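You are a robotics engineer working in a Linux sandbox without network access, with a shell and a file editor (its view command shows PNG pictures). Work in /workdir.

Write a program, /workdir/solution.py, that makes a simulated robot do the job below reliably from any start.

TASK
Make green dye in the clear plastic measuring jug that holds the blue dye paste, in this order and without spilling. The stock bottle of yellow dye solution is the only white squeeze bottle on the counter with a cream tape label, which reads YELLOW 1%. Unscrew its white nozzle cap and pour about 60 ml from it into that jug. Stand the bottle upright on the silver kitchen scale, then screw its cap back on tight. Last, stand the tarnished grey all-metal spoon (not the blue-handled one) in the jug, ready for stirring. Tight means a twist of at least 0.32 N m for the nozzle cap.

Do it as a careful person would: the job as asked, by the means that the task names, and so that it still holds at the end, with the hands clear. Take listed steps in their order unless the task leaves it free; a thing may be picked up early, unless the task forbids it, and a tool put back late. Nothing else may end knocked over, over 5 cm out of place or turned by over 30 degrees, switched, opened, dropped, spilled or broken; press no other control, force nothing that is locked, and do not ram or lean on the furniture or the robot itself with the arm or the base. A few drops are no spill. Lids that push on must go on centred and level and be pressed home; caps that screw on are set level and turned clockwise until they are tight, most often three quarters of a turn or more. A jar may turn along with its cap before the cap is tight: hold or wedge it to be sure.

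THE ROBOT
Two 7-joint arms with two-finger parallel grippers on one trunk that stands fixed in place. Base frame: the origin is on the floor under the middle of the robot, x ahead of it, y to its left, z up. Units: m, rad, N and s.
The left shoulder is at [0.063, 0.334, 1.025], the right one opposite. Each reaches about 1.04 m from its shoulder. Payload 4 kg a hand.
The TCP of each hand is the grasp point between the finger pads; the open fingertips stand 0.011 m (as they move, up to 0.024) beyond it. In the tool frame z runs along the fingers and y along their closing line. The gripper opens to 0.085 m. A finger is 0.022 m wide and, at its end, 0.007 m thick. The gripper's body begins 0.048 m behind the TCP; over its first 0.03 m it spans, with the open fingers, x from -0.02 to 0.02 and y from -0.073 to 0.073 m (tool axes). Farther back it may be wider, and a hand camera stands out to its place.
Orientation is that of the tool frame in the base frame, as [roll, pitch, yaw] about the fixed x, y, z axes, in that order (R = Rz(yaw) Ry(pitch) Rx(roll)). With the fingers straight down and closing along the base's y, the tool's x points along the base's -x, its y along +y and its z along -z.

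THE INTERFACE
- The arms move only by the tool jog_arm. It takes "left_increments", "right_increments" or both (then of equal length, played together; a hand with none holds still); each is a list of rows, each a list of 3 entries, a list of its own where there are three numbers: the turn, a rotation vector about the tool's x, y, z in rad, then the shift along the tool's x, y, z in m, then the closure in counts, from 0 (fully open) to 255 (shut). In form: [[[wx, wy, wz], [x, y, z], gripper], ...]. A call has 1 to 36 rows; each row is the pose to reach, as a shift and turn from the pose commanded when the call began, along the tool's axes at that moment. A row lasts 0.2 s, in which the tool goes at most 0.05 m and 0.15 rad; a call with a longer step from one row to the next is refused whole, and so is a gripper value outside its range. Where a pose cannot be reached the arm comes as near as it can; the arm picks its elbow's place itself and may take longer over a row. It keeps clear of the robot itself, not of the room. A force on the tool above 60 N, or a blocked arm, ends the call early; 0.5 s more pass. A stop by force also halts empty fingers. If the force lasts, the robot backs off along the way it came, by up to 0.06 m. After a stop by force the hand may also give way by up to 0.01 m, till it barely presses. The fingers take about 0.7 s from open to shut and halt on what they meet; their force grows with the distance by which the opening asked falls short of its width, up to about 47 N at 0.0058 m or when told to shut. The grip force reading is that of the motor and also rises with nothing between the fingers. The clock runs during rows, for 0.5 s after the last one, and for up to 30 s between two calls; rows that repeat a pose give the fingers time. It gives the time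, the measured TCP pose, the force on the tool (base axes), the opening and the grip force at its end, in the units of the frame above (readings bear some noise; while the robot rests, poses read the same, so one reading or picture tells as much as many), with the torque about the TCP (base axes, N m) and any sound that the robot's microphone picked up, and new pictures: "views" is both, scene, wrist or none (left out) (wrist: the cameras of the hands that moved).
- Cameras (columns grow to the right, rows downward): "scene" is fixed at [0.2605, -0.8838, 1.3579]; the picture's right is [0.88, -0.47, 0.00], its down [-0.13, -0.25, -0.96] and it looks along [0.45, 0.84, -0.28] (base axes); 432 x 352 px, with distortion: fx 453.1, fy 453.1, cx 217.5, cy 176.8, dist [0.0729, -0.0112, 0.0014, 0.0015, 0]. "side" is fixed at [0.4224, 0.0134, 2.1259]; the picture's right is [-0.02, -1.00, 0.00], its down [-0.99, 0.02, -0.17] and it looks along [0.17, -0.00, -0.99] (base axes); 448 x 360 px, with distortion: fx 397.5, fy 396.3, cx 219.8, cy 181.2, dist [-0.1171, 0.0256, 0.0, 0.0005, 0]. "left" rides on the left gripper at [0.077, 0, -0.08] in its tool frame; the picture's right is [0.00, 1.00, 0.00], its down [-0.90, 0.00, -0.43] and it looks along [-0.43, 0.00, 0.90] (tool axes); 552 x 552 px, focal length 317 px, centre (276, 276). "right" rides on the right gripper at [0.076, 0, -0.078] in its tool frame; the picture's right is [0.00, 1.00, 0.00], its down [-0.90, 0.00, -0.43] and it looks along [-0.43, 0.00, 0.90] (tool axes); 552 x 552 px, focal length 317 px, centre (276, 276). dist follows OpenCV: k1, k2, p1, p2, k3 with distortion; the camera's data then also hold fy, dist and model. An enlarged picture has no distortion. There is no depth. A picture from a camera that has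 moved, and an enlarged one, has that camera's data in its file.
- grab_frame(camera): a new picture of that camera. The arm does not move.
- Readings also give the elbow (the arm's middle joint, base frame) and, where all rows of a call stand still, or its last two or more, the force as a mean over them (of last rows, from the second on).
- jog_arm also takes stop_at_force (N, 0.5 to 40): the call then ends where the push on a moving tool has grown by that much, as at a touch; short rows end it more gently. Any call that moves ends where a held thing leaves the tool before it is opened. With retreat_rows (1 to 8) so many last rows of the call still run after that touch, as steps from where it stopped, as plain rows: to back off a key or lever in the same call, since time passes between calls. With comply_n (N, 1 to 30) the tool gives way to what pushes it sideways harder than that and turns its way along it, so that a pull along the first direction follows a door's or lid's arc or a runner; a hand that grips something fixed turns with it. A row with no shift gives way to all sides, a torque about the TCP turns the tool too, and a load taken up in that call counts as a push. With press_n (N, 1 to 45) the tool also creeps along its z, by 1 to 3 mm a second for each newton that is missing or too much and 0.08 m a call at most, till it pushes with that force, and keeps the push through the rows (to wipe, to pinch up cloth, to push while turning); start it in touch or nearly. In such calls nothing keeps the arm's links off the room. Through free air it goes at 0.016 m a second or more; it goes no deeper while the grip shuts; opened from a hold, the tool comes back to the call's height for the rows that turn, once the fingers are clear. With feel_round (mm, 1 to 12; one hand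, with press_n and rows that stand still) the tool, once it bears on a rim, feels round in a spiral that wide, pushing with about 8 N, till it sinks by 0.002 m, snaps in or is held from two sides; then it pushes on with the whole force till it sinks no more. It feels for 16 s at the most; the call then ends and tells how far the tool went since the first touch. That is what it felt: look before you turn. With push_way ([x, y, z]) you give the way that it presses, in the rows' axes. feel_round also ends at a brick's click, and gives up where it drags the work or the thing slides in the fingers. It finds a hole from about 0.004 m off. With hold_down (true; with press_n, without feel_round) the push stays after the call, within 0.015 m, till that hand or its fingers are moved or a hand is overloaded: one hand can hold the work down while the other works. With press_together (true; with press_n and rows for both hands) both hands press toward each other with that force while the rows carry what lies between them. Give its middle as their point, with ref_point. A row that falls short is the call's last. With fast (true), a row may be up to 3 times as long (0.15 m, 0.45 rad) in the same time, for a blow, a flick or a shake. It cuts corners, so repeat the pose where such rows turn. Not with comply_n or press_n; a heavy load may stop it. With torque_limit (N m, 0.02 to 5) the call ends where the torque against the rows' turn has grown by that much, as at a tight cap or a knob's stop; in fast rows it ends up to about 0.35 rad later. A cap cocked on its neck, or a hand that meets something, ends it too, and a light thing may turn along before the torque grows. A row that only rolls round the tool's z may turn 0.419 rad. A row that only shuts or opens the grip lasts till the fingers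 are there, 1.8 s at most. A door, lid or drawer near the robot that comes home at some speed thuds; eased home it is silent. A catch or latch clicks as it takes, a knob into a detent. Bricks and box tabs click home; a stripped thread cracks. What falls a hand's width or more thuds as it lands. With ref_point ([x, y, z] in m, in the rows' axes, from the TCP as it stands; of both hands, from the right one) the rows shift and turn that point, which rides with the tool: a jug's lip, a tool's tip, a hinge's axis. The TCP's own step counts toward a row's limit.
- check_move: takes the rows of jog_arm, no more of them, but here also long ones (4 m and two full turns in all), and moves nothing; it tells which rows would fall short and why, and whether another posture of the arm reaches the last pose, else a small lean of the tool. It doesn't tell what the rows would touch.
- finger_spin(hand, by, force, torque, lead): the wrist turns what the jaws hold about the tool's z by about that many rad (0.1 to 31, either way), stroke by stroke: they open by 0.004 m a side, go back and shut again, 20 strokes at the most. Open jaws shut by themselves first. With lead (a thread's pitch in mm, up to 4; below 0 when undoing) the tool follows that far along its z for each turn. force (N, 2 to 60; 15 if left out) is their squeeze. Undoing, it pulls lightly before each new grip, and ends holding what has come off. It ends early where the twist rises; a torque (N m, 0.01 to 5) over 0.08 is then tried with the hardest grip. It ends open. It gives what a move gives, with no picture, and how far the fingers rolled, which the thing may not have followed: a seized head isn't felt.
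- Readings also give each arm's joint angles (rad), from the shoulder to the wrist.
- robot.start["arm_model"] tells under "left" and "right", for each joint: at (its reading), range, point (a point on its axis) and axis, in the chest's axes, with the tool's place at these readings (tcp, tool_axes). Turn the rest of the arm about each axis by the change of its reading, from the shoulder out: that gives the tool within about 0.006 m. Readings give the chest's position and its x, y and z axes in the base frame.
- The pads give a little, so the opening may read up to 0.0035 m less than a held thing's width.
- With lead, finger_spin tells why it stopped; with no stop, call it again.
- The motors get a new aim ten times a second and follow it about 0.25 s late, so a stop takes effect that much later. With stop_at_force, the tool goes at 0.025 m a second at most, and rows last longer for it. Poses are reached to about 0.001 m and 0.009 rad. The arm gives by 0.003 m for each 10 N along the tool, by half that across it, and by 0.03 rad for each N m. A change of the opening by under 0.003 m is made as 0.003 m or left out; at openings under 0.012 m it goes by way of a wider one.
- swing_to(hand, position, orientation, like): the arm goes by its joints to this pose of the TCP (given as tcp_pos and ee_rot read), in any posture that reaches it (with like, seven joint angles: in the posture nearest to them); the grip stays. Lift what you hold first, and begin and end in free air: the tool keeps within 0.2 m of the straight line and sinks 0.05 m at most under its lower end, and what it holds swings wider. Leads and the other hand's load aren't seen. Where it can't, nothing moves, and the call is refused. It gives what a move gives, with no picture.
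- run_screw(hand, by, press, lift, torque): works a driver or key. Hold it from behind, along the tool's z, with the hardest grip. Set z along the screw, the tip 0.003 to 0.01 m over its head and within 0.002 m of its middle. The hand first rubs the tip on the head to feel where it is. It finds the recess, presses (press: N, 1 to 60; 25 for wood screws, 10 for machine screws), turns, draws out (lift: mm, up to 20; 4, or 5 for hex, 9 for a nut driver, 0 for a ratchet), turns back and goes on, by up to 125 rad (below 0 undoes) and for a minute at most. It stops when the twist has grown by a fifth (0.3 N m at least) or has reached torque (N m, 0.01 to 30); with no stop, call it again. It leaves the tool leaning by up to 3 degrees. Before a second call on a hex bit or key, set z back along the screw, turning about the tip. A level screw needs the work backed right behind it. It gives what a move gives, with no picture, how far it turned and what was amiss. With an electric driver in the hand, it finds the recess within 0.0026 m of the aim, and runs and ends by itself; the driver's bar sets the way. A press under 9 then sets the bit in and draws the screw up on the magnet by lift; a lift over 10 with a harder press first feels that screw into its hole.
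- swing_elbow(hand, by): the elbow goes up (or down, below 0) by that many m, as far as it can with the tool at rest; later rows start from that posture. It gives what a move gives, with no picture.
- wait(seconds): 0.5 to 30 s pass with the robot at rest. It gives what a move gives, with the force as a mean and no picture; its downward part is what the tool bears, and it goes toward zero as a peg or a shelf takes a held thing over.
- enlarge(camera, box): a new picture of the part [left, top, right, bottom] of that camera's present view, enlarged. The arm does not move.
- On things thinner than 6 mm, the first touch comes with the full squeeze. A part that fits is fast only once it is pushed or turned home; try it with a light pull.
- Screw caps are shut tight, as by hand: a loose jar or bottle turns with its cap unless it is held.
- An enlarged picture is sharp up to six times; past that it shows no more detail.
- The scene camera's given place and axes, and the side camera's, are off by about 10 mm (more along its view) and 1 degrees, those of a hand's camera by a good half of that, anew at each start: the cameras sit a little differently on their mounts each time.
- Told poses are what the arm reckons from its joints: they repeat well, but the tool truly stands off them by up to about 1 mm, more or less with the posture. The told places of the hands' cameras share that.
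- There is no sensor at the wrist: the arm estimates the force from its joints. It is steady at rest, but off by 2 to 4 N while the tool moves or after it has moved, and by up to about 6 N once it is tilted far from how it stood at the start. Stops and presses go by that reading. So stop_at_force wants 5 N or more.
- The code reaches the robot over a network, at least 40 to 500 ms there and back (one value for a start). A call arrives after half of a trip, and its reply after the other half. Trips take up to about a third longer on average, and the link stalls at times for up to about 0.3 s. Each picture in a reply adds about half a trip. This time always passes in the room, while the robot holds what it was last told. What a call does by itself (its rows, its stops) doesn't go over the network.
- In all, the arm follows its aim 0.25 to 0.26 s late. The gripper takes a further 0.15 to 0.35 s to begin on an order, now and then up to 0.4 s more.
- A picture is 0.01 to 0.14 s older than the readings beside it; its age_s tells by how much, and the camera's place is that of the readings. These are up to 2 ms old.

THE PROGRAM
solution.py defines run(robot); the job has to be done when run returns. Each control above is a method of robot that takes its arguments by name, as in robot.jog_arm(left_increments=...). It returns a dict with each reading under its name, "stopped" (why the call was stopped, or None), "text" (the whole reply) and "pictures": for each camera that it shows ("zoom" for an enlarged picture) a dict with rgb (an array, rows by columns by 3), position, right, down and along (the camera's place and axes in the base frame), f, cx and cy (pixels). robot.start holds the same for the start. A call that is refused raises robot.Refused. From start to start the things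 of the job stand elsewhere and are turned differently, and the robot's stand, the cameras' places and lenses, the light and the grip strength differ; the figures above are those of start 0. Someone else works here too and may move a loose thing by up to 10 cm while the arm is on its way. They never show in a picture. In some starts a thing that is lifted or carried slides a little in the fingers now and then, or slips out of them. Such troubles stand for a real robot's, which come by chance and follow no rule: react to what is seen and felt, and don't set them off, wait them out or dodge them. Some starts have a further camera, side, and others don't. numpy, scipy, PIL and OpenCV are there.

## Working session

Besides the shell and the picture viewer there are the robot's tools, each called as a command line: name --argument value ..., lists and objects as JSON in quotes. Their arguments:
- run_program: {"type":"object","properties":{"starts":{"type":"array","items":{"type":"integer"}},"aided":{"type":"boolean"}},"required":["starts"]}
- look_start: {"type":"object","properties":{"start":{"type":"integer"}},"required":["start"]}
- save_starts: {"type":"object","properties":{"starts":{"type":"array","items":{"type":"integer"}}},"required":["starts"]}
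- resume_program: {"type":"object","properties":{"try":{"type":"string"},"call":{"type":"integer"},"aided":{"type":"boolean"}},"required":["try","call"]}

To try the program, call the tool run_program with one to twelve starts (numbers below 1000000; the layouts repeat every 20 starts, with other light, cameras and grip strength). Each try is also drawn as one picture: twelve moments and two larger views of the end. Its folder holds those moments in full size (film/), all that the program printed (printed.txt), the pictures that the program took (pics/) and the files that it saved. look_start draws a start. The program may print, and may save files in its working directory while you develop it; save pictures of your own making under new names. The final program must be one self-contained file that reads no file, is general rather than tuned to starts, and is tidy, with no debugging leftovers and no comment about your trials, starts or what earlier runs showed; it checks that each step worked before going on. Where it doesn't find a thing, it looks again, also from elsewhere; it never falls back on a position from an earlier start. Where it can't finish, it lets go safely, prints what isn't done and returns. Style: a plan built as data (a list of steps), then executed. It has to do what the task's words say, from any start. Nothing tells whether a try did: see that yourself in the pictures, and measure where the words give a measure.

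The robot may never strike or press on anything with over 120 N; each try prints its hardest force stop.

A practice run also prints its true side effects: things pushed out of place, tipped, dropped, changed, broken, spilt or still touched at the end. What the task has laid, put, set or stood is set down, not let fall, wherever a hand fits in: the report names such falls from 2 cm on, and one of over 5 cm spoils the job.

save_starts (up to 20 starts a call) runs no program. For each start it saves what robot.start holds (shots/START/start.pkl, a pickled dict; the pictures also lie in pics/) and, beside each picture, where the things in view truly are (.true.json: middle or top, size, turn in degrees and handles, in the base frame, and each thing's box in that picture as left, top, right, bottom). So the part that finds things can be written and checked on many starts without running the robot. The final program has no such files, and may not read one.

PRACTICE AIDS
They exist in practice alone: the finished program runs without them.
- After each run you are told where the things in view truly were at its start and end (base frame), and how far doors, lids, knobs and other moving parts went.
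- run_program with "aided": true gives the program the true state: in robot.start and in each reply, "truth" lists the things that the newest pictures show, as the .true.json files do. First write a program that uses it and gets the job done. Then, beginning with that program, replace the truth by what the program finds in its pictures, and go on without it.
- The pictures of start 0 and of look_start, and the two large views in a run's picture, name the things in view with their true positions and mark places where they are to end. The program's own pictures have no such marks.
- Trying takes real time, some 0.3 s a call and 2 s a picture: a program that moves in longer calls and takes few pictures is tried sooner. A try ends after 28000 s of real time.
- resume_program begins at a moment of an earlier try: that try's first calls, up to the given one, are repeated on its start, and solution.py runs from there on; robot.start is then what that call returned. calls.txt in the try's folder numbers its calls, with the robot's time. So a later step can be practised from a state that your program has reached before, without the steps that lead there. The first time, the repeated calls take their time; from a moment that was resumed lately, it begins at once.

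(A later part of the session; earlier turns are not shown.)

run_program --starts '[44,45,48,49,50,52,53,54,55,57,58,60]' --aided true

```text
start 44: the program ran to its end; ended at 398 s after 185 calls; force stops 0; side effects: none; picture: runs/023_start44/film.png
truly, at the start (base frame, m): dye stock bottle middle [0.59, -0.154, 0.981], turned 150.0 degrees; plastic measuring jug middle [0.565, -0.011, 0.956], turned -149.0 degrees; kitchen scale pan top [0.648, -0.35, 0.918], turned -90.0 degrees; tarnished spoon middle [0.526, 0.515, 0.904], turned -94.0 degrees; mixing jug top [0.55, -0.02, 0.904], turned -149.0 degrees; nozzle cap middle [0.59, -0.154, 1.068], turned 150.0 degrees; blue-handled spoon middle [0.562, 0.205, 0.906], turned 73.0 degrees; ringed tablespoon measure middle [0.598, 0.044, 0.905], turned 166.0 degrees; teaspoon measure middle [0.632, 0.065, 0.902], turned 97.0 degrees; kitchen scale tare button middle [0.544, -0.405, 0.919], slid to -0.0 (shut 0.0, open 0.002)
truly, at the end (base frame, m): dye stock bottle middle [0.64, -0.35, 0.999], turned 92.0 degrees; plastic measuring jug middle [0.565, -0.011, 0.956], turned -149.0 degrees; kitchen scale pan top [0.648, -0.35, 0.918], turned -90.0 degrees; tarnished spoon middle [0.556, -0.044, 0.98], turned 105.0 degrees; mixing jug top [0.55, -0.02, 0.904], turned -149.0 degrees; nozzle cap middle [0.64, -0.35, 1.086], turned 156.0 degrees; ringed tablespoon measure middle [0.598, 0.044, 0.905], turned 166.0 degrees; blue-handled spoon middle [0.562, 0.205, 0.906], turned 73.0 degrees; kitchen scale tare button middle [0.544, -0.405, 0.919], slid to -0.0 (shut 0.0, open 0.002); teaspoon measure middle [0.632, 0.065, 0.902], turned 97.0 degrees; spoon ring middle [0.653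, 0.042, 0.912], turned to -0.0 degrees (shut -40.0, open 40.0); kitchen scale middle [0.63, -0.35, 0.909], turned -90.0 degrees; eighth-teaspoon measure middle [0.703, 0.06, 0.903], turned to -0.0 degrees (shut -70.0, open 70.0); half-teaspoon measure middle [0.711, -0.013, 0.902], turned 40.0 degrees; squeeze bottle middle [0.801, 0.181, 0.981], turned -70.0 degrees; narrow powder spatula middle [0.741, -0.12, 0.904], turned -87.0 degrees
truly, parts that move: kitchen scale tare button slides from 0 (shut) to 2 (open) mm: -0 at the start, -0 to -0 on the way, -0 at the end; dial turns from 0 (shut) to 355 (open) degrees: 0 at the start, 0 to 0 on the way, 0 at the end; spoon ring turns from -40 (shut) to 40 (open) degrees: -0 at the start, -0 to -0 on the way, -0 at the end; eighth-teaspoon measure turns from -70 (shut) to 70 (open) degrees: -0 at the start, -0 to -0 on the way, -0 at the end
== done, with about 61 ml poured

start 45: the program ran to its end; ended at 312 s after 118 calls; force stops 0; side effects: none; picture: runs/023_start45/film.png
truly, at the start (base frame, m): dye stock bottle middle [0.707, -0.204, 0.981], turned 115.0 degrees; plastic measuring jug middle [0.665, -0.011, 0.956], turned -149.0 degrees; kitchen scale pan top [0.748, -0.35, 0.918], turned -90.0 degrees; tarnished spoon middle [0.66, 0.378, 0.904], turned -90.0 degrees; mixing jug top [0.65, -0.02, 0.904], turned -149.0 degrees; nozzle cap middle [0.707, -0.204, 1.068], turned 115.0 degrees
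truly, at the end (base frame, m): dye stock bottle middle [0.708, -0.203, 0.981], turned 123.0 degrees; plastic measuring jug middle [0.665, -0.011, 0.956], turned -149.0 degrees; kitchen scale pan top [0.748, -0.35, 0.918], turned -90.0 degrees; tarnished spoon middle [0.66, 0.378, 0.904], turned -90.0 degrees; mixing jug top [0.65, -0.02, 0.904], turned -149.0 degrees; kitchen scale tare button middle [0.644, -0.405, 0.919], slid to -0.0 (shut 0.0, open 0.002); nozzle cap middle [0.74, -0.35, 0.935], turned 178.0 degrees; kitchen scale middle [0.73, -0.35, 0.909], turned -90.0 degrees; blue-handled spoon middle [0.662, 0.205, 0.906], turned 73.0 degrees
truly, parts that move: kitchen scale tare button slides from 0 (shut) to 2 (open) mm: -0 at the start, -0 to -0 on the way, -0 at the end; dial turns from 0 (shut) to 355 (open) degrees: 0 at the start, 0 to 0 on the way, 0 at the end; eighth-teaspoon measure turns from -70 (shut) to 70 (open) degrees: -0 at the start, -0 to -0 on the way, -0 at the end; spoon ring turns from -40 (shut) to 40 (open) degrees: -0 at the start, -0 to -0 on the way, -0 at the end; top tool chest drawer slides from 0 (shut) to 475 (open) mm: 0 at the start, 0 to 0 on the way, 0 at the end
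== stopped: the left hand cannot reach [ 0.74 -0.35  1.14]

start 48: the program ran to its end; ended at 431 s after 199 calls; force stops 0; side effects: none; picture: runs/023_start48/film.png
truly, at the start (base frame, m): dye stock bottle middle [0.741, -0.2, 0.981], turned -177.0 degrees; plastic measuring jug middle [0.665, -0.011, 0.956], turned -149.0 degrees; kitchen scale pan top [0.748, -0.35, 0.918], turned -90.0 degrees; tarnished spoon middle [0.646, 0.448, 0.904], turned 80.0 degrees; mixing jug top [0.65, -0.02, 0.904], turned -149.0 degrees; blue-handled spoon middle [0.662, 0.205, 0.906], turned 73.0 degrees; ringed tablespoon measure middle [0.698, 0.044, 0.905], turned 166.0 degrees
truly, at the end (base frame, m): dye stock bottle middle [0.741, -0.351, 0.999], turned 153.0 degrees; plastic measuring jug middle [0.665, -0.011, 0.956], turned -149.0 degrees; kitchen scale pan top [0.748, -0.35, 0.918], turned -90.0 degrees; tarnished spoon middle [0.656, -0.041, 0.979], turned 104.0 degrees; mixing jug top [0.65, -0.02, 0.904], turned -149.0 degrees; nozzle cap middle [0.741, -0.351, 1.086], turned -155.0 degrees; kitchen scale tare button middle [0.644, -0.405, 0.919], slid to -0.0 (shut 0.0, open 0.002); blue-handled spoon middle [0.662, 0.205, 0.906], turned 73.0 degrees; ringed tablespoon measure middle [0.698, 0.044, 0.905], turned 166.0 degrees; kitchen scale middle [0.73, -0.35, 0.909], turned -90.0 degrees; teaspoon measure middle [0.732, 0.065, 0.902], turned 97.0 degrees; spoon ring middle [0.753, 0.042, 0.912], turned to -0.0 degrees (shut -40.0, open 40.0); eighth-teaspoon measure middle [0.803, 0.06, 0.903], turned to -0.0 degrees (shut -70.0, open 70.0); half-teaspoon measure middle [0.811, -0.013, 0.902], turned 40.0 degrees
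truly, parts that move: dial turns from 0 (shut) to 355 (open) degrees: 0 at the start, 0 to 0 on the way, 0 at the end; kitchen scale tare button slides from 0 (shut) to 2 (open) mm: -0 at the start, -0 to -0 on the way, -0 at the end; eighth-teaspoon measure turns from -70 (shut) to 70 (open) degrees: -0 at the start, -0 to -0 on the way, -0 at the end; spoon ring turns from -40 (shut) to 40 (open) degrees: -0 at the start, -0 to -0 on the way, -0 at the end
== stopped: the spoon has slipped
== done, with about 60 ml poured

start 49: the program ran to its end; ended at 402 s after 181 calls; force stops 0; side effects: none; picture: runs/023_start49/film.png
truly, at the start (base frame, m): dye stock bottle middle [0.586, -0.207, 0.981], turned -16.0 degrees; plastic measuring jug middle [0.615, -0.011, 0.956], turned -149.0 degrees; kitchen scale pan top [0.698, -0.35, 0.918], turned -90.0 degrees; tarnished spoon middle [0.592, 0.442, 0.904], turned -85.0 degrees; mixing jug top [0.6, -0.02, 0.904], turned -149.0 degrees; nozzle cap middle [0.586, -0.207, 1.068], turned -16.0 degrees; blue-handled spoon middle [0.612, 0.205, 0.906], turned 73.0 degrees; ringed tablespoon measure middle [0.648, 0.044, 0.905], turned 166.0 degrees
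truly, at the end (base frame, m): dye stock bottle middle [0.686, -0.35, 0.999], turned -49.0 degrees; plastic measuring jug middle [0.615, -0.011, 0.956], turned -149.0 degrees; kitchen scale pan top [0.698, -0.35, 0.918], turned -90.0 degrees; tarnished spoon middle [0.604, -0.041, 0.979], turned 106.0 degrees; mixing jug top [0.6, -0.02, 0.904], turned -149.0 degrees; nozzle cap middle [0.686, -0.35, 1.086], turned -3.0 degrees; ringed tablespoon measure middle [0.648, 0.044, 0.905], turned 166.0 degrees; blue-handled spoon middle [0.612, 0.205, 0.906], turned 73.0 degrees; teaspoon measure middle [0.682, 0.065, 0.902], turned 97.0 degrees; kitchen scale tare button middle [0.594, -0.405, 0.919], slid to -0.0 (shut 0.0, open 0.002); spoon ring middle [0.703, 0.042, 0.912], turned to -0.0 degrees (shut -40.0, open 40.0); kitchen scale middle [0.68, -0.35, 0.909], turned -90.0 degrees; eighth-teaspoon measure middle [0.753, 0.06, 0.903], turned to -0.0 degrees (shut -70.0, open 70.0); half-teaspoon measure middle [0.761, -0.013, 0.902], turned 40.0 degrees; squeeze bottle middle [0.851, 0.181, 0.981], turned -70.0 degrees; glass measuring cup middle [0.744, 0.362, 0.943], turned -50.0 degrees
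truly, parts that move: kitchen scale tare button slides from 0 (shut) to 2 (open) mm: -0 at the start, -0 to -0 on the way, -0 at the end; dial turns from 0 (shut) to 355 (open) degrees: 0 at the start, 0 to 0 on the way, 0 at the end; spoon ring turns from -40 (shut) to 40 (open) degrees: -0 at the start, -0 to -0 on the way, -0 at the end; eighth-teaspoon measure turns from -70 (shut) to 70 (open) degrees: -0 at the start, -0 to -0 on the way, -0 at the end
== done, with about 58 ml poured

start 50: the program ran to its end; ended at 426 s after 181 calls; force stops 0; side effects: none; picture: runs/023_start50/film.png
truly, at the start (base frame, m): dye stock bottle middle [0.66, -0.105, 0.981], turned 6.0 degrees; plastic measuring jug middle [0.665, 0.039, 0.956], turned -149.0 degrees; kitchen scale pan top [0.748, -0.3, 0.918], turned -90.0 degrees; tarnished spoon middle [0.644, 0.469, 0.904], turned -63.0 degrees; mixing jug top [0.65, 0.03, 0.904], turned -149.0 degrees; nozzle cap middle [0.66, -0.105, 1.068], turned 6.0 degrees
truly, at the end (base frame, m): dye stock bottle middle [0.741, -0.302, 0.999], turned -57.0 degrees; plastic measuring jug middle [0.665, 0.039, 0.956], turned -149.0 degrees; kitchen scale pan top [0.748, -0.3, 0.918], turned -90.0 degrees; tarnished spoon middle [0.653, 0.008, 0.979], turned 105.0 degrees; mixing jug top [0.65, 0.03, 0.904], turned -149.0 degrees; nozzle cap middle [0.741, -0.302, 1.086], turned 4.0 degrees; kitchen scale tare button middle [0.644, -0.355, 0.919], slid to -0.0 (shut 0.0, open 0.002); ringed tablespoon measure middle [0.698, 0.094, 0.905], turned 166.0 degrees; blue-handled spoon middle [0.662, 0.255, 0.906], turned 73.0 degrees; kitchen scale middle [0.73, -0.3, 0.909], turned -90.0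 degrees; teaspoon measure middle [0.732, 0.115, 0.902], turned 97.0 degrees; spoon ring middle [0.753, 0.092, 0.912], turned to -0.0 degrees (shut -40.0, open 40.0); eighth-teaspoon measure middle [0.803, 0.11, 0.903], turned to -0.0 degrees (shut -70.0, open 70.0); half-teaspoon measure middle [0.811, 0.037, 0.902], turned 40.0 degrees
truly, parts that move: kitchen scale tare button slides from 0 (shut) to 2 (open) mm: -0 at the start, -0 to -0 on the way, -0 at the end; dial turns from 0 (shut) to 355 (open) degrees: 0 at the start, 0 to 0 on the way, 0 at the end; eighth-teaspoon measure turns from -70 (shut) to 70 (open) degrees: -0 at the start, -0 to -0 on the way, -0 at the end; spoon ring turns from -40 (shut) to 40 (open) degrees: -0 at the start, -0 to -0 on the way, -0 at the end
== done, with about 59 ml poured

start 52: the program ran to its end; ended at 410 s after 187 calls; force stops 0; side effects: none; picture: runs/023_start52/film.png
truly, at the start (base frame, m): dye stock bottle middle [0.67, -0.195, 0.981], turned -20.0 degrees; plastic measuring jug middle [0.615, -0.011, 0.956], turned -149.0 degrees; kitchen scale pan top [0.698, -0.35, 0.918], turned -90.0 degrees; tarnished spoon middle [0.61, 0.378, 0.904], turned -90.0 degrees; mixing jug top [0.6, -0.02, 0.904], turned -149.0 degrees; nozzle cap middle [0.67, -0.195, 1.068], turned -20.0 degrees; ringed tablespoon measure middle [0.648, 0.044, 0.905], turned 166.0 degrees; blue-handled spoon middle [0.612, 0.205, 0.906], turned 73.0 degrees; teaspoon measure middle [0.682, 0.065, 0.902], turned 97.0 degrees
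truly, at the end (base frame, m): dye stock bottle middle [0.689, -0.348, 0.999], turned -57.0 degrees; plastic measuring jug middle [0.615, -0.011, 0.956], turned -149.0 degrees; kitchen scale pan top [0.698, -0.35, 0.918], turned -90.0 degrees; tarnished spoon middle [0.605, -0.041, 0.979], turned 105.0 degrees; mixing jug top [0.6, -0.02, 0.904], turned -149.0 degrees; nozzle cap middle [0.689, -0.348, 1.086], turned 11.0 degrees; ringed tablespoon measure middle [0.648, 0.044, 0.905], turned 166.0 degrees; blue-handled spoon middle [0.612, 0.205, 0.906], turned 73.0 degrees; kitchen scale tare button middle [0.594, -0.405, 0.919], slid to -0.0 (shut 0.0, open 0.002); teaspoon measure middle [0.682, 0.065, 0.902], turned 97.0 degrees; spoon ring middle [0.703, 0.042, 0.912], turned to -0.0 degrees (shut -40.0, open 40.0); kitchen scale middle [0.68, -0.35, 0.909], turned -90.0 degrees; eighth-teaspoon measure middle [0.753, 0.06, 0.903], turned to -0.0 degrees (shut -70.0, open 70.0); half-teaspoon measure middle [0.761, -0.013, 0.902], turned 40.0 degrees; squeeze bottle middle [0.851, 0.181, 0.981], turned -70.0 degrees; glass measuring cup middle [0.744, 0.362, 0.943], turned -50.0 degrees
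truly, parts that move: dial turns from 0 (shut) to 355 (open) degrees: 0 at the start, 0 to 0 on the way, 0 at the end; kitchen scale tare button slides from 0 (shut) to 2 (open) mm: -0 at the start, -0 to -0 on the way, -0 at the end; spoon ring turns from -40 (shut) to 40 (open) degrees: -0 at the start, -0 to -0 on the way, -0 at the end; eighth-teaspoon measure turns from -70 (shut) to 70 (open) degrees: -0 at the start, -0 to -0 on the way, -0 at the end; top tool chest drawer slides from 0 (shut) to 475 (open) mm: 0 at the start, 0 to 0 on the way, 0 at the end
== done, with about 60 ml poured

start 53: the program ran to its end; ended at 496 s after 206 calls; force stops 0; side effects: none; picture: runs/023_start53/film.png
truly, at the start (base frame, m): dye stock bottle middle [0.722, -0.159, 0.981], turned -14.0 degrees; plastic measuring jug middle [0.615, -0.011, 0.956], turned -149.0 degrees; kitchen scale pan top [0.698, -0.35, 0.918], turned -90.0 degrees; tarnished spoon middle [0.599, 0.425, 0.904], turned -112.0 degrees; mixing jug top [0.6, -0.02, 0.904], turned -149.0 degrees; blue-handled spoon middle [0.612, 0.205, 0.906], turned 73.0 degrees; ringed tablespoon measure middle [0.648, 0.044, 0.905], turned 166.0 degrees; nozzle cap middle [0.721, -0.159, 1.068], turned -14.0 degrees; teaspoon measure middle [0.682, 0.065, 0.902], turned 97.0 degrees
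truly, at the end (base frame, m): dye stock bottle middle [0.691, -0.352, 0.999], turned -68.0 degrees; plastic measuring jug middle [0.615, -0.011, 0.956], turned -149.0 degrees; kitchen scale pan top [0.698, -0.35, 0.918], turned -90.0 degrees; tarnished spoon middle [0.606, -0.041, 0.979], turned 104.0 degrees; mixing jug top [0.6, -0.02, 0.904], turned -149.0 degrees; nozzle cap middle [0.691, -0.352, 1.086], turned 2.0 degrees; ringed tablespoon measure middle [0.648, 0.044, 0.905], turned 166.0 degrees; blue-handled spoon middle [0.612, 0.205, 0.906], turned 73.0 degrees; kitchen scale tare button middle [0.594, -0.405, 0.919], slid to -0.0 (shut 0.0, open 0.002); teaspoon measure middle [0.682, 0.065, 0.902], turned 97.0 degrees; spoon ring middle [0.703, 0.042, 0.912], turned to -0.0 degrees (shut -40.0, open 40.0); kitchen scale middle [0.68, -0.35, 0.909], turned -90.0 degrees; eighth-teaspoon measure middle [0.753, 0.06, 0.903], turned to -0.0 degrees (shut -70.0, open 70.0); half-teaspoon measure middle [0.761, -0.013, 0.902], turned 40.0 degrees; squeeze bottle middle [0.851, 0.181, 0.981], turned -70.0 degrees; glass measuring cup middle [0.744, 0.362, 0.943], turned -50.0 degrees
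truly, parts that move: kitchen scale tare button slides from 0 (shut) to 2 (open) mm: -0 at the start, -0 to -0 on the way, -0 at the end; dial turns from 0 (shut) to 355 (open) degrees: 0 at the start, 0 to 0 on the way, 0 at the end; spoon ring turns from -40 (shut) to 40 (open) degrees: -0 at the start, -0 to -0 on the way, -0 at the end; eighth-teaspoon measure turns from -70 (shut) to 70 (open) degrees: -0 at the start, -0 to -0 on the way, -0 at the end
== stopped: the spoon has slipped
== done, with about 60 ml poured

start 54: the program ran to its end; ended at 455 s after 206 calls; force stops 0; side effects: none; picture: runs/023_start54/film.png
truly, at the start (base frame, m): dye stock bottle middle [0.63, -0.207, 0.981], turned -15.0 degrees; plastic measuring jug middle [0.615, -0.011, 0.956], turned -149.0 degrees; kitchen scale pan top [0.698, -0.35, 0.918], turned -90.0 degrees; tarnished spoon middle [0.594, 0.477, 0.904], turned 95.0 degrees; mixing jug top [0.6, -0.02, 0.904], turned -149.0 degrees; blue-handled spoon middle [0.612, 0.205, 0.906], turned 73.0 degrees; ringed tablespoon measure middle [0.648, 0.044, 0.905], turned 166.0 degrees; nozzle cap middle [0.63, -0.207, 1.068], turned -15.0 degrees
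truly, at the end (base frame, m): dye stock bottle middle [0.687, -0.348, 0.999], turned -48.0 degrees; plastic measuring jug middle [0.615, -0.011, 0.956], turned -149.0 degrees; kitchen scale pan top [0.698, -0.35, 0.918], turned -90.0 degrees; tarnished spoon middle [0.605, -0.041, 0.979], turned 104.0 degrees; mixing jug top [0.6, -0.02, 0.904], turned -149.0 degrees; nozzle cap middle [0.687, -0.348, 1.086], turned 4.0 degrees; ringed tablespoon measure middle [0.648, 0.044, 0.905], turned 166.0 degrees; blue-handled spoon middle [0.612, 0.205, 0.906], turned 73.0 degrees; kitchen scale tare button middle [0.594, -0.405, 0.919], slid to -0.0 (shut 0.0, open 0.002); teaspoon measure middle [0.682, 0.065, 0.902], turned 97.0 degrees; kitchen scale middle [0.68, -0.35, 0.909], turned -90.0 degrees; eighth-teaspoon measure middle [0.753, 0.06, 0.903], turned to -0.0 degrees (shut -70.0, open 70.0); half-teaspoon measure middle [0.761, -0.013, 0.902], turned 40.0 degrees; squeeze bottle middle [0.851, 0.181, 0.981], turned -70.0 degrees; narrow powder spatula middle [0.791, -0.12, 0.904], turned -87.0 degrees; glass measuring cup middle [0.744, 0.362, 0.943], turned -50.0 degrees
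truly, parts that move: kitchen scale tare button slides from 0 (shut) to 2 (open) mm: -0 at the start, -0 to -0 on the way, -0 at the end; dial turns from 0 (shut) to 355 (open) degrees: 0 at the start, 0 to 0 on the way, 0 at the end; spoon ring turns from -40 (shut) to 40 (open) degrees: -0 at the start, -0 to -0 on the way, -0 at the end; eighth-teaspoon measure turns from -70 (shut) to 70 (open) degrees: -0 at the start, -0 to -0 on the way, -0 at the end
== stopped: the spoon has slipped
== done, with about 66 ml poured

start 55: the program ran to its end; ended at 419 s after 183 calls; force stops 0; side effects: none; picture: runs/023_start55/film.png
truly, at the start (base frame, m): dye stock bottle middle [0.661, -0.188, 0.981], turned 67.0 degrees; plastic measuring jug middle [0.615, -0.011, 0.956], turned -149.0 degrees; kitchen scale pan top [0.698, -0.35, 0.918], turned -90.0 degrees; tarnished spoon middle [0.609, 0.463, 0.904], turned 97.0 degrees; mixing jug top [0.6, -0.02, 0.904], turned -149.0 degrees; nozzle cap middle [0.661, -0.188, 1.068], turned 67.0 degrees; blue-handled spoon middle [0.612, 0.205, 0.906], turned 73.0 degrees; ringed tablespoon measure middle [0.648, 0.044, 0.905], turned 166.0 degrees
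truly, at the end (base frame, m): dye stock bottle middle [0.687, -0.351, 0.999], turned 32.0 degrees; plastic measuring jug middle [0.615, -0.011, 0.956], turned -149.0 degrees; kitchen scale pan top [0.698, -0.35, 0.918], turned -90.0 degrees; tarnished spoon middle [0.604, -0.042, 0.979], turned 106.0 degrees; mixing jug top [0.6, -0.02, 0.904], turned -149.0 degrees; nozzle cap middle [0.687, -0.351, 1.086], turned 81.0 degrees; ringed tablespoon measure middle [0.648, 0.044, 0.905], turned 166.0 degrees; blue-handled spoon middle [0.612, 0.205, 0.906], turned 73.0 degrees; kitchen scale tare button middle [0.594, -0.405, 0.919], slid to -0.0 (shut 0.0, open 0.002); teaspoon measure middle [0.682, 0.065, 0.902], turned 97.0 degrees; kitchen scale middle [0.68, -0.35, 0.909], turned -90.0 degrees; spoon ring middle [0.703, 0.042, 0.912], turned to -0.0 degrees (shut -40.0, open 40.0); eighth-teaspoon measure middle [0.753, 0.06, 0.903], turned to -0.0 degrees (shut -70.0, open 70.0); half-teaspoon measure middle [0.761, -0.013, 0.902], turned 40.0 degrees; squeeze bottle middle [0.851, 0.181, 0.981], turned -70.0 degrees; narrow powder spatula middle [0.791, -0.12, 0.904], turned -87.0 degrees
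truly, parts that move: kitchen scale tare button slides from 0 (shut) to 2 (open) mm: -0 at the start, -0 to -0 on the way, -0 at the end; dial turns from 0 (shut) to 355 (open) degrees: 0 at the start, 0 to 0 on the way, 0 at the end; spoon ring turns from -40 (shut) to 40 (open) degrees: -0 at the start, -0 to -0 on the way, -0 at the end; eighth-teaspoon measure turns from -70 (shut) to 70 (open) degrees: -0 at the start, -0 to -0 on the way, -0 at the end
== done, with about 59 ml poured

start 57: the program ran to its end; ended at 392 s after 183 calls; force stops 0; side effects: none; picture: runs/023_start57/film.png
truly, at the start (base frame, m): dye stock bottle middle [0.724, -0.183, 0.981], turned 38.0 degrees; plastic measuring jug middle [0.615, -0.011, 0.956], turned -149.0 degrees; kitchen scale pan top [0.698, -0.35, 0.918], turned -90.0 degrees; tarnished spoon middle [0.622, 0.455, 0.904], turned 94.0 degrees; mixing jug top [0.6, -0.02, 0.904], turned -149.0 degrees; blue-handled spoon middle [0.612, 0.205, 0.906], turned 73.0 degrees; ringed tablespoon measure middle [0.648, 0.044, 0.905], turned 166.0 degrees
truly, at the end (base frame, m): dye stock bottle middle [0.688, -0.353, 0.999], turned -3.0 degrees; plastic measuring jug middle [0.615, -0.011, 0.956], turned -149.0 degrees; kitchen scale pan top [0.698, -0.35, 0.918], turned -90.0 degrees; tarnished spoon middle [0.605, -0.041, 0.979], turned 105.0 degrees; mixing jug top [0.6, -0.02, 0.904], turned -149.0 degrees; nozzle cap middle [0.688, -0.353, 1.086], turned 55.0 degrees; kitchen scale tare button middle [0.594, -0.405, 0.919], slid to -0.0 (shut 0.0, open 0.002); ringed tablespoon measure middle [0.648, 0.044, 0.905], turned 166.0 degrees; blue-handled spoon middle [0.612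, 0.205, 0.906], turned 73.0 degrees; teaspoon measure middle [0.682, 0.065, 0.902], turned 97.0 degrees; kitchen scale middle [0.68, -0.35, 0.909], turned -90.0 degrees; spoon ring middle [0.703, 0.042, 0.912], turned to -0.0 degrees (shut -40.0, open 40.0); eighth-teaspoon measure middle [0.753, 0.06, 0.903], turned to -0.0 degrees (shut -70.0, open 70.0); half-teaspoon measure middle [0.761, -0.013, 0.902], turned 40.0 degrees; squeeze bottle middle [0.851, 0.181, 0.981], turned -70.0 degrees; glass measuring cup middle [0.744, 0.362, 0.943], turned -50.0 degrees
truly, parts that move: kitchen scale tare button slides from 0 (shut) to 2 (open) mm: -0 at the start, -0 to -0 on the way, -0 at the end; dial turns from 0 (shut) to 355 (open) degrees: 0 at the start, 0 to 0 on the way, 0 at the end; spoon ring turns from -40 (shut) to 40 (open) degrees: -0 at the start, -0 to -0 on the way, -0 at the end; eighth-teaspoon measure turns from -70 (shut) to 70 (open) degrees: -0 at the start, -0 to -0 on the way, -0 at the end
== done, with about 60 ml poured

start 58: the program ran to its end; ended at 512 s after 206 calls; force stops 0; side effects: none; picture: runs/023_start58/film.png
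truly, at the start (base frame, m): dye stock bottle middle [0.668, -0.175, 0.981], turned 73.0 degrees; plastic measuring jug middle [0.615, -0.011, 0.956], turned -149.0 degrees; kitchen scale pan top [0.698, -0.35, 0.918], turned -90.0 degrees; tarnished spoon middle [0.631, 0.446, 0.904], turned -98.0 degrees; mixing jug top [0.6, -0.02, 0.904], turned -149.0 degrees; blue-handled spoon middle [0.612, 0.205, 0.906], turned 73.0 degrees; ringed tablespoon measure middle [0.648, 0.044, 0.905], turned 166.0 degrees
truly, at the end (base frame, m): dye stock bottle middle [0.686, -0.352, 0.999], turned 24.0 degrees; plastic measuring jug middle [0.615, -0.011, 0.956], turned -149.0 degrees; kitchen scale pan top [0.698, -0.35, 0.918], turned -90.0 degrees; tarnished spoon middle [0.602, -0.042, 0.979], turned 105.0 degrees; mixing jug top [0.6, -0.02, 0.904], turned -149.0 degrees; ringed tablespoon measure middle [0.648, 0.044, 0.905], turned 166.0 degrees; nozzle cap middle [0.686, -0.352, 1.086], turned 84.0 degrees; blue-handled spoon middle [0.612, 0.205, 0.906], turned 73.0 degrees; teaspoon measure middle [0.682, 0.065, 0.902], turned 97.0 degrees; spoon ring middle [0.703, 0.042, 0.912], turned to -0.0 degrees (shut -40.0, open 40.0); kitchen scale tare button middle [0.594, -0.405, 0.919], slid to -0.0 (shut 0.0, open 0.002); eighth-teaspoon measure middle [0.753, 0.06, 0.903], turned to -0.0 degrees (shut -70.0, open 70.0); kitchen scale middle [0.68, -0.35, 0.909], turned -90.0 degrees; half-teaspoon measure middle [0.761, -0.013, 0.902], turned 40.0 degrees; squeeze bottle middle [0.851, 0.181, 0.981], turned -70.0 degrees; glass measuring cup middle [0.744, 0.362, 0.943], turned -50.0 degrees
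truly, parts that move: kitchen scale tare button slides from 0 (shut) to 2 (open) mm: -0 at the start, -0 to -0 on the way, -0 at the end; dial turns from 0 (shut) to 355 (open) degrees: 0 at the start, 0 to 0 on the way, 0 at the end; spoon ring turns from -40 (shut) to 40 (open) degrees: -0 at the start, -0 to -0 on the way, -0 at the end; eighth-teaspoon measure turns from -70 (shut) to 70 (open) degrees: -0 at the start, -0 to -0 on the way, -0 at the end
== stopped: the spoon has slipped
== done, with about 60 ml poured

start 60: the program ran to its end; ended at 499 s after 198 calls; force stops 0; side effects: none; picture: runs/023_start60/film.png
truly, at the start (base frame, m): dye stock bottle middle [0.744, -0.221, 0.981], turned -11.0 degrees; plastic measuring jug middle [0.665, -0.011, 0.956], turned -149.0 degrees; kitchen scale pan top [0.748, -0.35, 0.918], turned -90.0 degrees; tarnished spoon middle [0.665, 0.417, 0.904], turned -87.0 degrees; mixing jug top [0.65, -0.02, 0.904], turned -149.0 degrees; blue-handled spoon middle [0.662, 0.205, 0.906], turned 73.0 degrees; ringed tablespoon measure middle [0.698, 0.044, 0.905], turned 166.0 degrees
truly, at the end (base frame, m): dye stock bottle middle [0.742, -0.352, 0.999], turned -44.0 degrees; plastic measuring jug middle [0.665, -0.011, 0.956], turned -149.0 degrees; kitchen scale pan top [0.748, -0.35, 0.918], turned -90.0 degrees; tarnished spoon middle [0.655, -0.041, 0.979], turned 105.0 degrees; mixing jug top [0.65, -0.02, 0.904], turned -149.0 degrees; nozzle cap middle [0.742, -0.352, 1.086], turned 5.0 degrees; blue-handled spoon middle [0.662, 0.205, 0.906], turned 73.0 degrees; ringed tablespoon measure middle [0.698, 0.044, 0.905], turned 166.0 degrees; kitchen scale tare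 button middle [0.644, -0.405, 0.919], slid to -0.0 (shut 0.0, open 0.002); teaspoon measure middle [0.732, 0.065, 0.902], turned 97.0 degrees; kitchen scale middle [0.73, -0.35, 0.909], turned -90.0 degrees; spoon ring middle [0.753, 0.042, 0.912], turned to -0.0 degrees (shut -40.0, open 40.0); eighth-teaspoon measure middle [0.803, 0.06, 0.903], turned to -0.0 degrees (shut -70.0, open 70.0); half-teaspoon measure middle [0.811, -0.013, 0.902], turned 40.0 degrees
truly, parts that move: kitchen scale tare button slides from 0 (shut) to 2 (open) mm: -0 at the start, -0 to -0 on the way, -0 at the end; dial turns from 0 (shut) to 355 (open) degrees: 0 at the start, 0 to 0 on the way, 0 at the end; spoon ring turns from -40 (shut) to 40 (open) degrees: -0 at the start, -0 to -0 on the way, -0 at the end; eighth-teaspoon measure turns from -70 (shut) to 70 (open) degrees: -0 at the start, -0 to -0 on the way, -0 at the end
== stopped: the spoon has slipped
== done, with about 57 ml poured
```

```bash
cd /workdir/dev; cat /workdir/solution.py; ls; cat ../runs/023_start45/lines.txt | tail -60
```

```text
import sys; sys.path.insert(0,'/workdir/dev')
import inject
def run(robot): inject.run(robot)
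__pycache__
build.py
cal.py
cal2.py
clear.py
data.py
ed.py
exp.py
exp2.py
final.py
final_v21.py
inject.py
kin.py
lg.py
lib0.py
mock.py
mont.py
part1.py
part1_v16.py
part1_v18.py
part1_v20.py
part2.py
part2_v16.py
part2_v18.py
part2_v20.py
show.py
sol.py
solution_dev.py
surv.py
t1.py
t2.py
t3.py
tr.py
wrap.py
 20    57  jug at [ 0.6496 -0.0194] -153
 20    57  scale at [ 0.7479 -0.3492] 0
 20    57  spoon at [0.66   0.3786] -90
 20    57 == stale bottle
 20    57  INJECT 7 bottle [-0.087 -0.001  0.   ]
 20    57 == take hold of the stock bottle
 20    57  approach -10.0 merit 0.030
 24    87  bottle near [ 0.6245 -0.201 ] 0.34
 29   109  bottle at [ 0.7076 -0.2031] 0
 29   109  approach -10.0 merit 0.030
 33   120  bottle near [ 0.7079 -0.2037] 0.77
 35   122  bottle near [ 0.7071 -0.2035] 0.71
 38   126  standing bottle 0.57
 38   126  held bottle [-1.6  0.5  1.2] [-0.3  0.5  0. ]
 38   126 == unscrew its cap
 41   137  cap from above [0.8 0.6 0. ] 0.77
 65   187  held cap [ 0.  -0.5 -0.3] [-1.1  1.1  0. ] 0.92
 66   189  pull lifts the left hand by 0.0
 68   191  standing bottle 0.74
 68   191  held bottle [-1.3  0.5 -0.1] [-0.2 -0.1  0. ]
 68   191 == stale jug
 68   191  INJECT 7 jug [0.063 0.033 0.   ]
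 68   191 == pour 60 ml into the jug
 71   198  bottle fits [0.87, 0.87, 0.86, 0.34, 0.87, 0.26, 0.27, 0.24]
 71   198  held bottle [-1.2  0.3  0. ] [-0.3  0.2  0.5]
 73   202  bottle fits [0.88, 0.88, 0.88, 0.87, 0.46, 0.45, 0.31, 0.27]
 73   202  held bottle [-3.1  0.5 -0.7] [-0.3 -1.4  1.6]
 75   205  jug near [0.7072 0.0293] 0.19
 75   205  jug at [ 0.6497 -0.0205] 60
 77   206  bottle fits [0.83, 0.83, 0.83, 0.83, 0.46, 0.29, 0.3, 0.28]
 77   206  held bottle [-3.1  0.9 -0.4] [-0.2 -1.6  0.8]
 79   209  bottle fits [0.86, 0.86, 0.86, 0.87, 0.45, 0.45, 0.3, 0.29]
 79   209  held bottle [-2.9  0.8 -0.6] [-0.1 -1.3  1.8]
 82   213  bottle fits [0.85, 0.85, 0.85, 0.46, 0.46, 0.46, 0.3, 0.29]
 82   213  held bottle [-3.   0.3 -0.4] [-0.1 -1.5  0.5]
 82   213  level [(147.0, 0.077)] noise 0.0019
 84   218  bottle fits [0.8, 0.79, 0.79, 0.79, 0.79, 0.79, 0.23, 0.15]
 84   218  held bottle [-3.4 -0.4 -1.1] [-0.1 -1.4  0.4]
 85   218  jug near [ 0.6501 -0.0202] 0.71
 87   228  tilt 87.03 reached 86.91
 90   237  bottle fits [0.84, 0.82, 0.82, 0.84, 0.47, 0.4, 0.32, 0.24]
 90   237  held bottle [-3.1  0.5 -0.7] [-0.1 -1.5  0.5]
 90   237  level [(90.0, 0.052), (131.0, 0.051)] noise 0.0016
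 90   237 == the bottle held 147 ml and now holds 90 ml
 90   237  full 147.0 now 90.0 poured 57.0 lag 2.56
 90   237 == stale scale
 90   237  INJECT 7 scale [0.045 0.079 0.   ]
 90   237 == stand the bottle on the scale
 92   240  scale near [ 0.7778 -0.27  ] 0.07
 96   249  scale at [ 0.7481 -0.3495] 0
 96   249  approach -40.0 merit 0.030
 98   251  bottle fits [0.84, 0.84, 0.84, 0.84, 0.46, 0.46, 0.28, 0.26]
 98   251  held bottle [-3.1  0.4 -1. ] [-0.1 -1.6  0.4]
 99   260  left missed by 0.0075 0.044
100   261  left missed by 0.0066 0.052
101   262  left missed by 0.0068 0.049
101   262 == stopped: the left hand cannot reach [ 0.74 -0.35  1.14]
104   271  left missed by 0.1078 0.524
118   312 == not done: stand the bottle on the scale; screw its cap on tight; let go of the bottle; stale spoon; pick up the grey spoon; stale jug; stand the spoon in the jug; take the hands clear
rss 721 MB cpu 28
```

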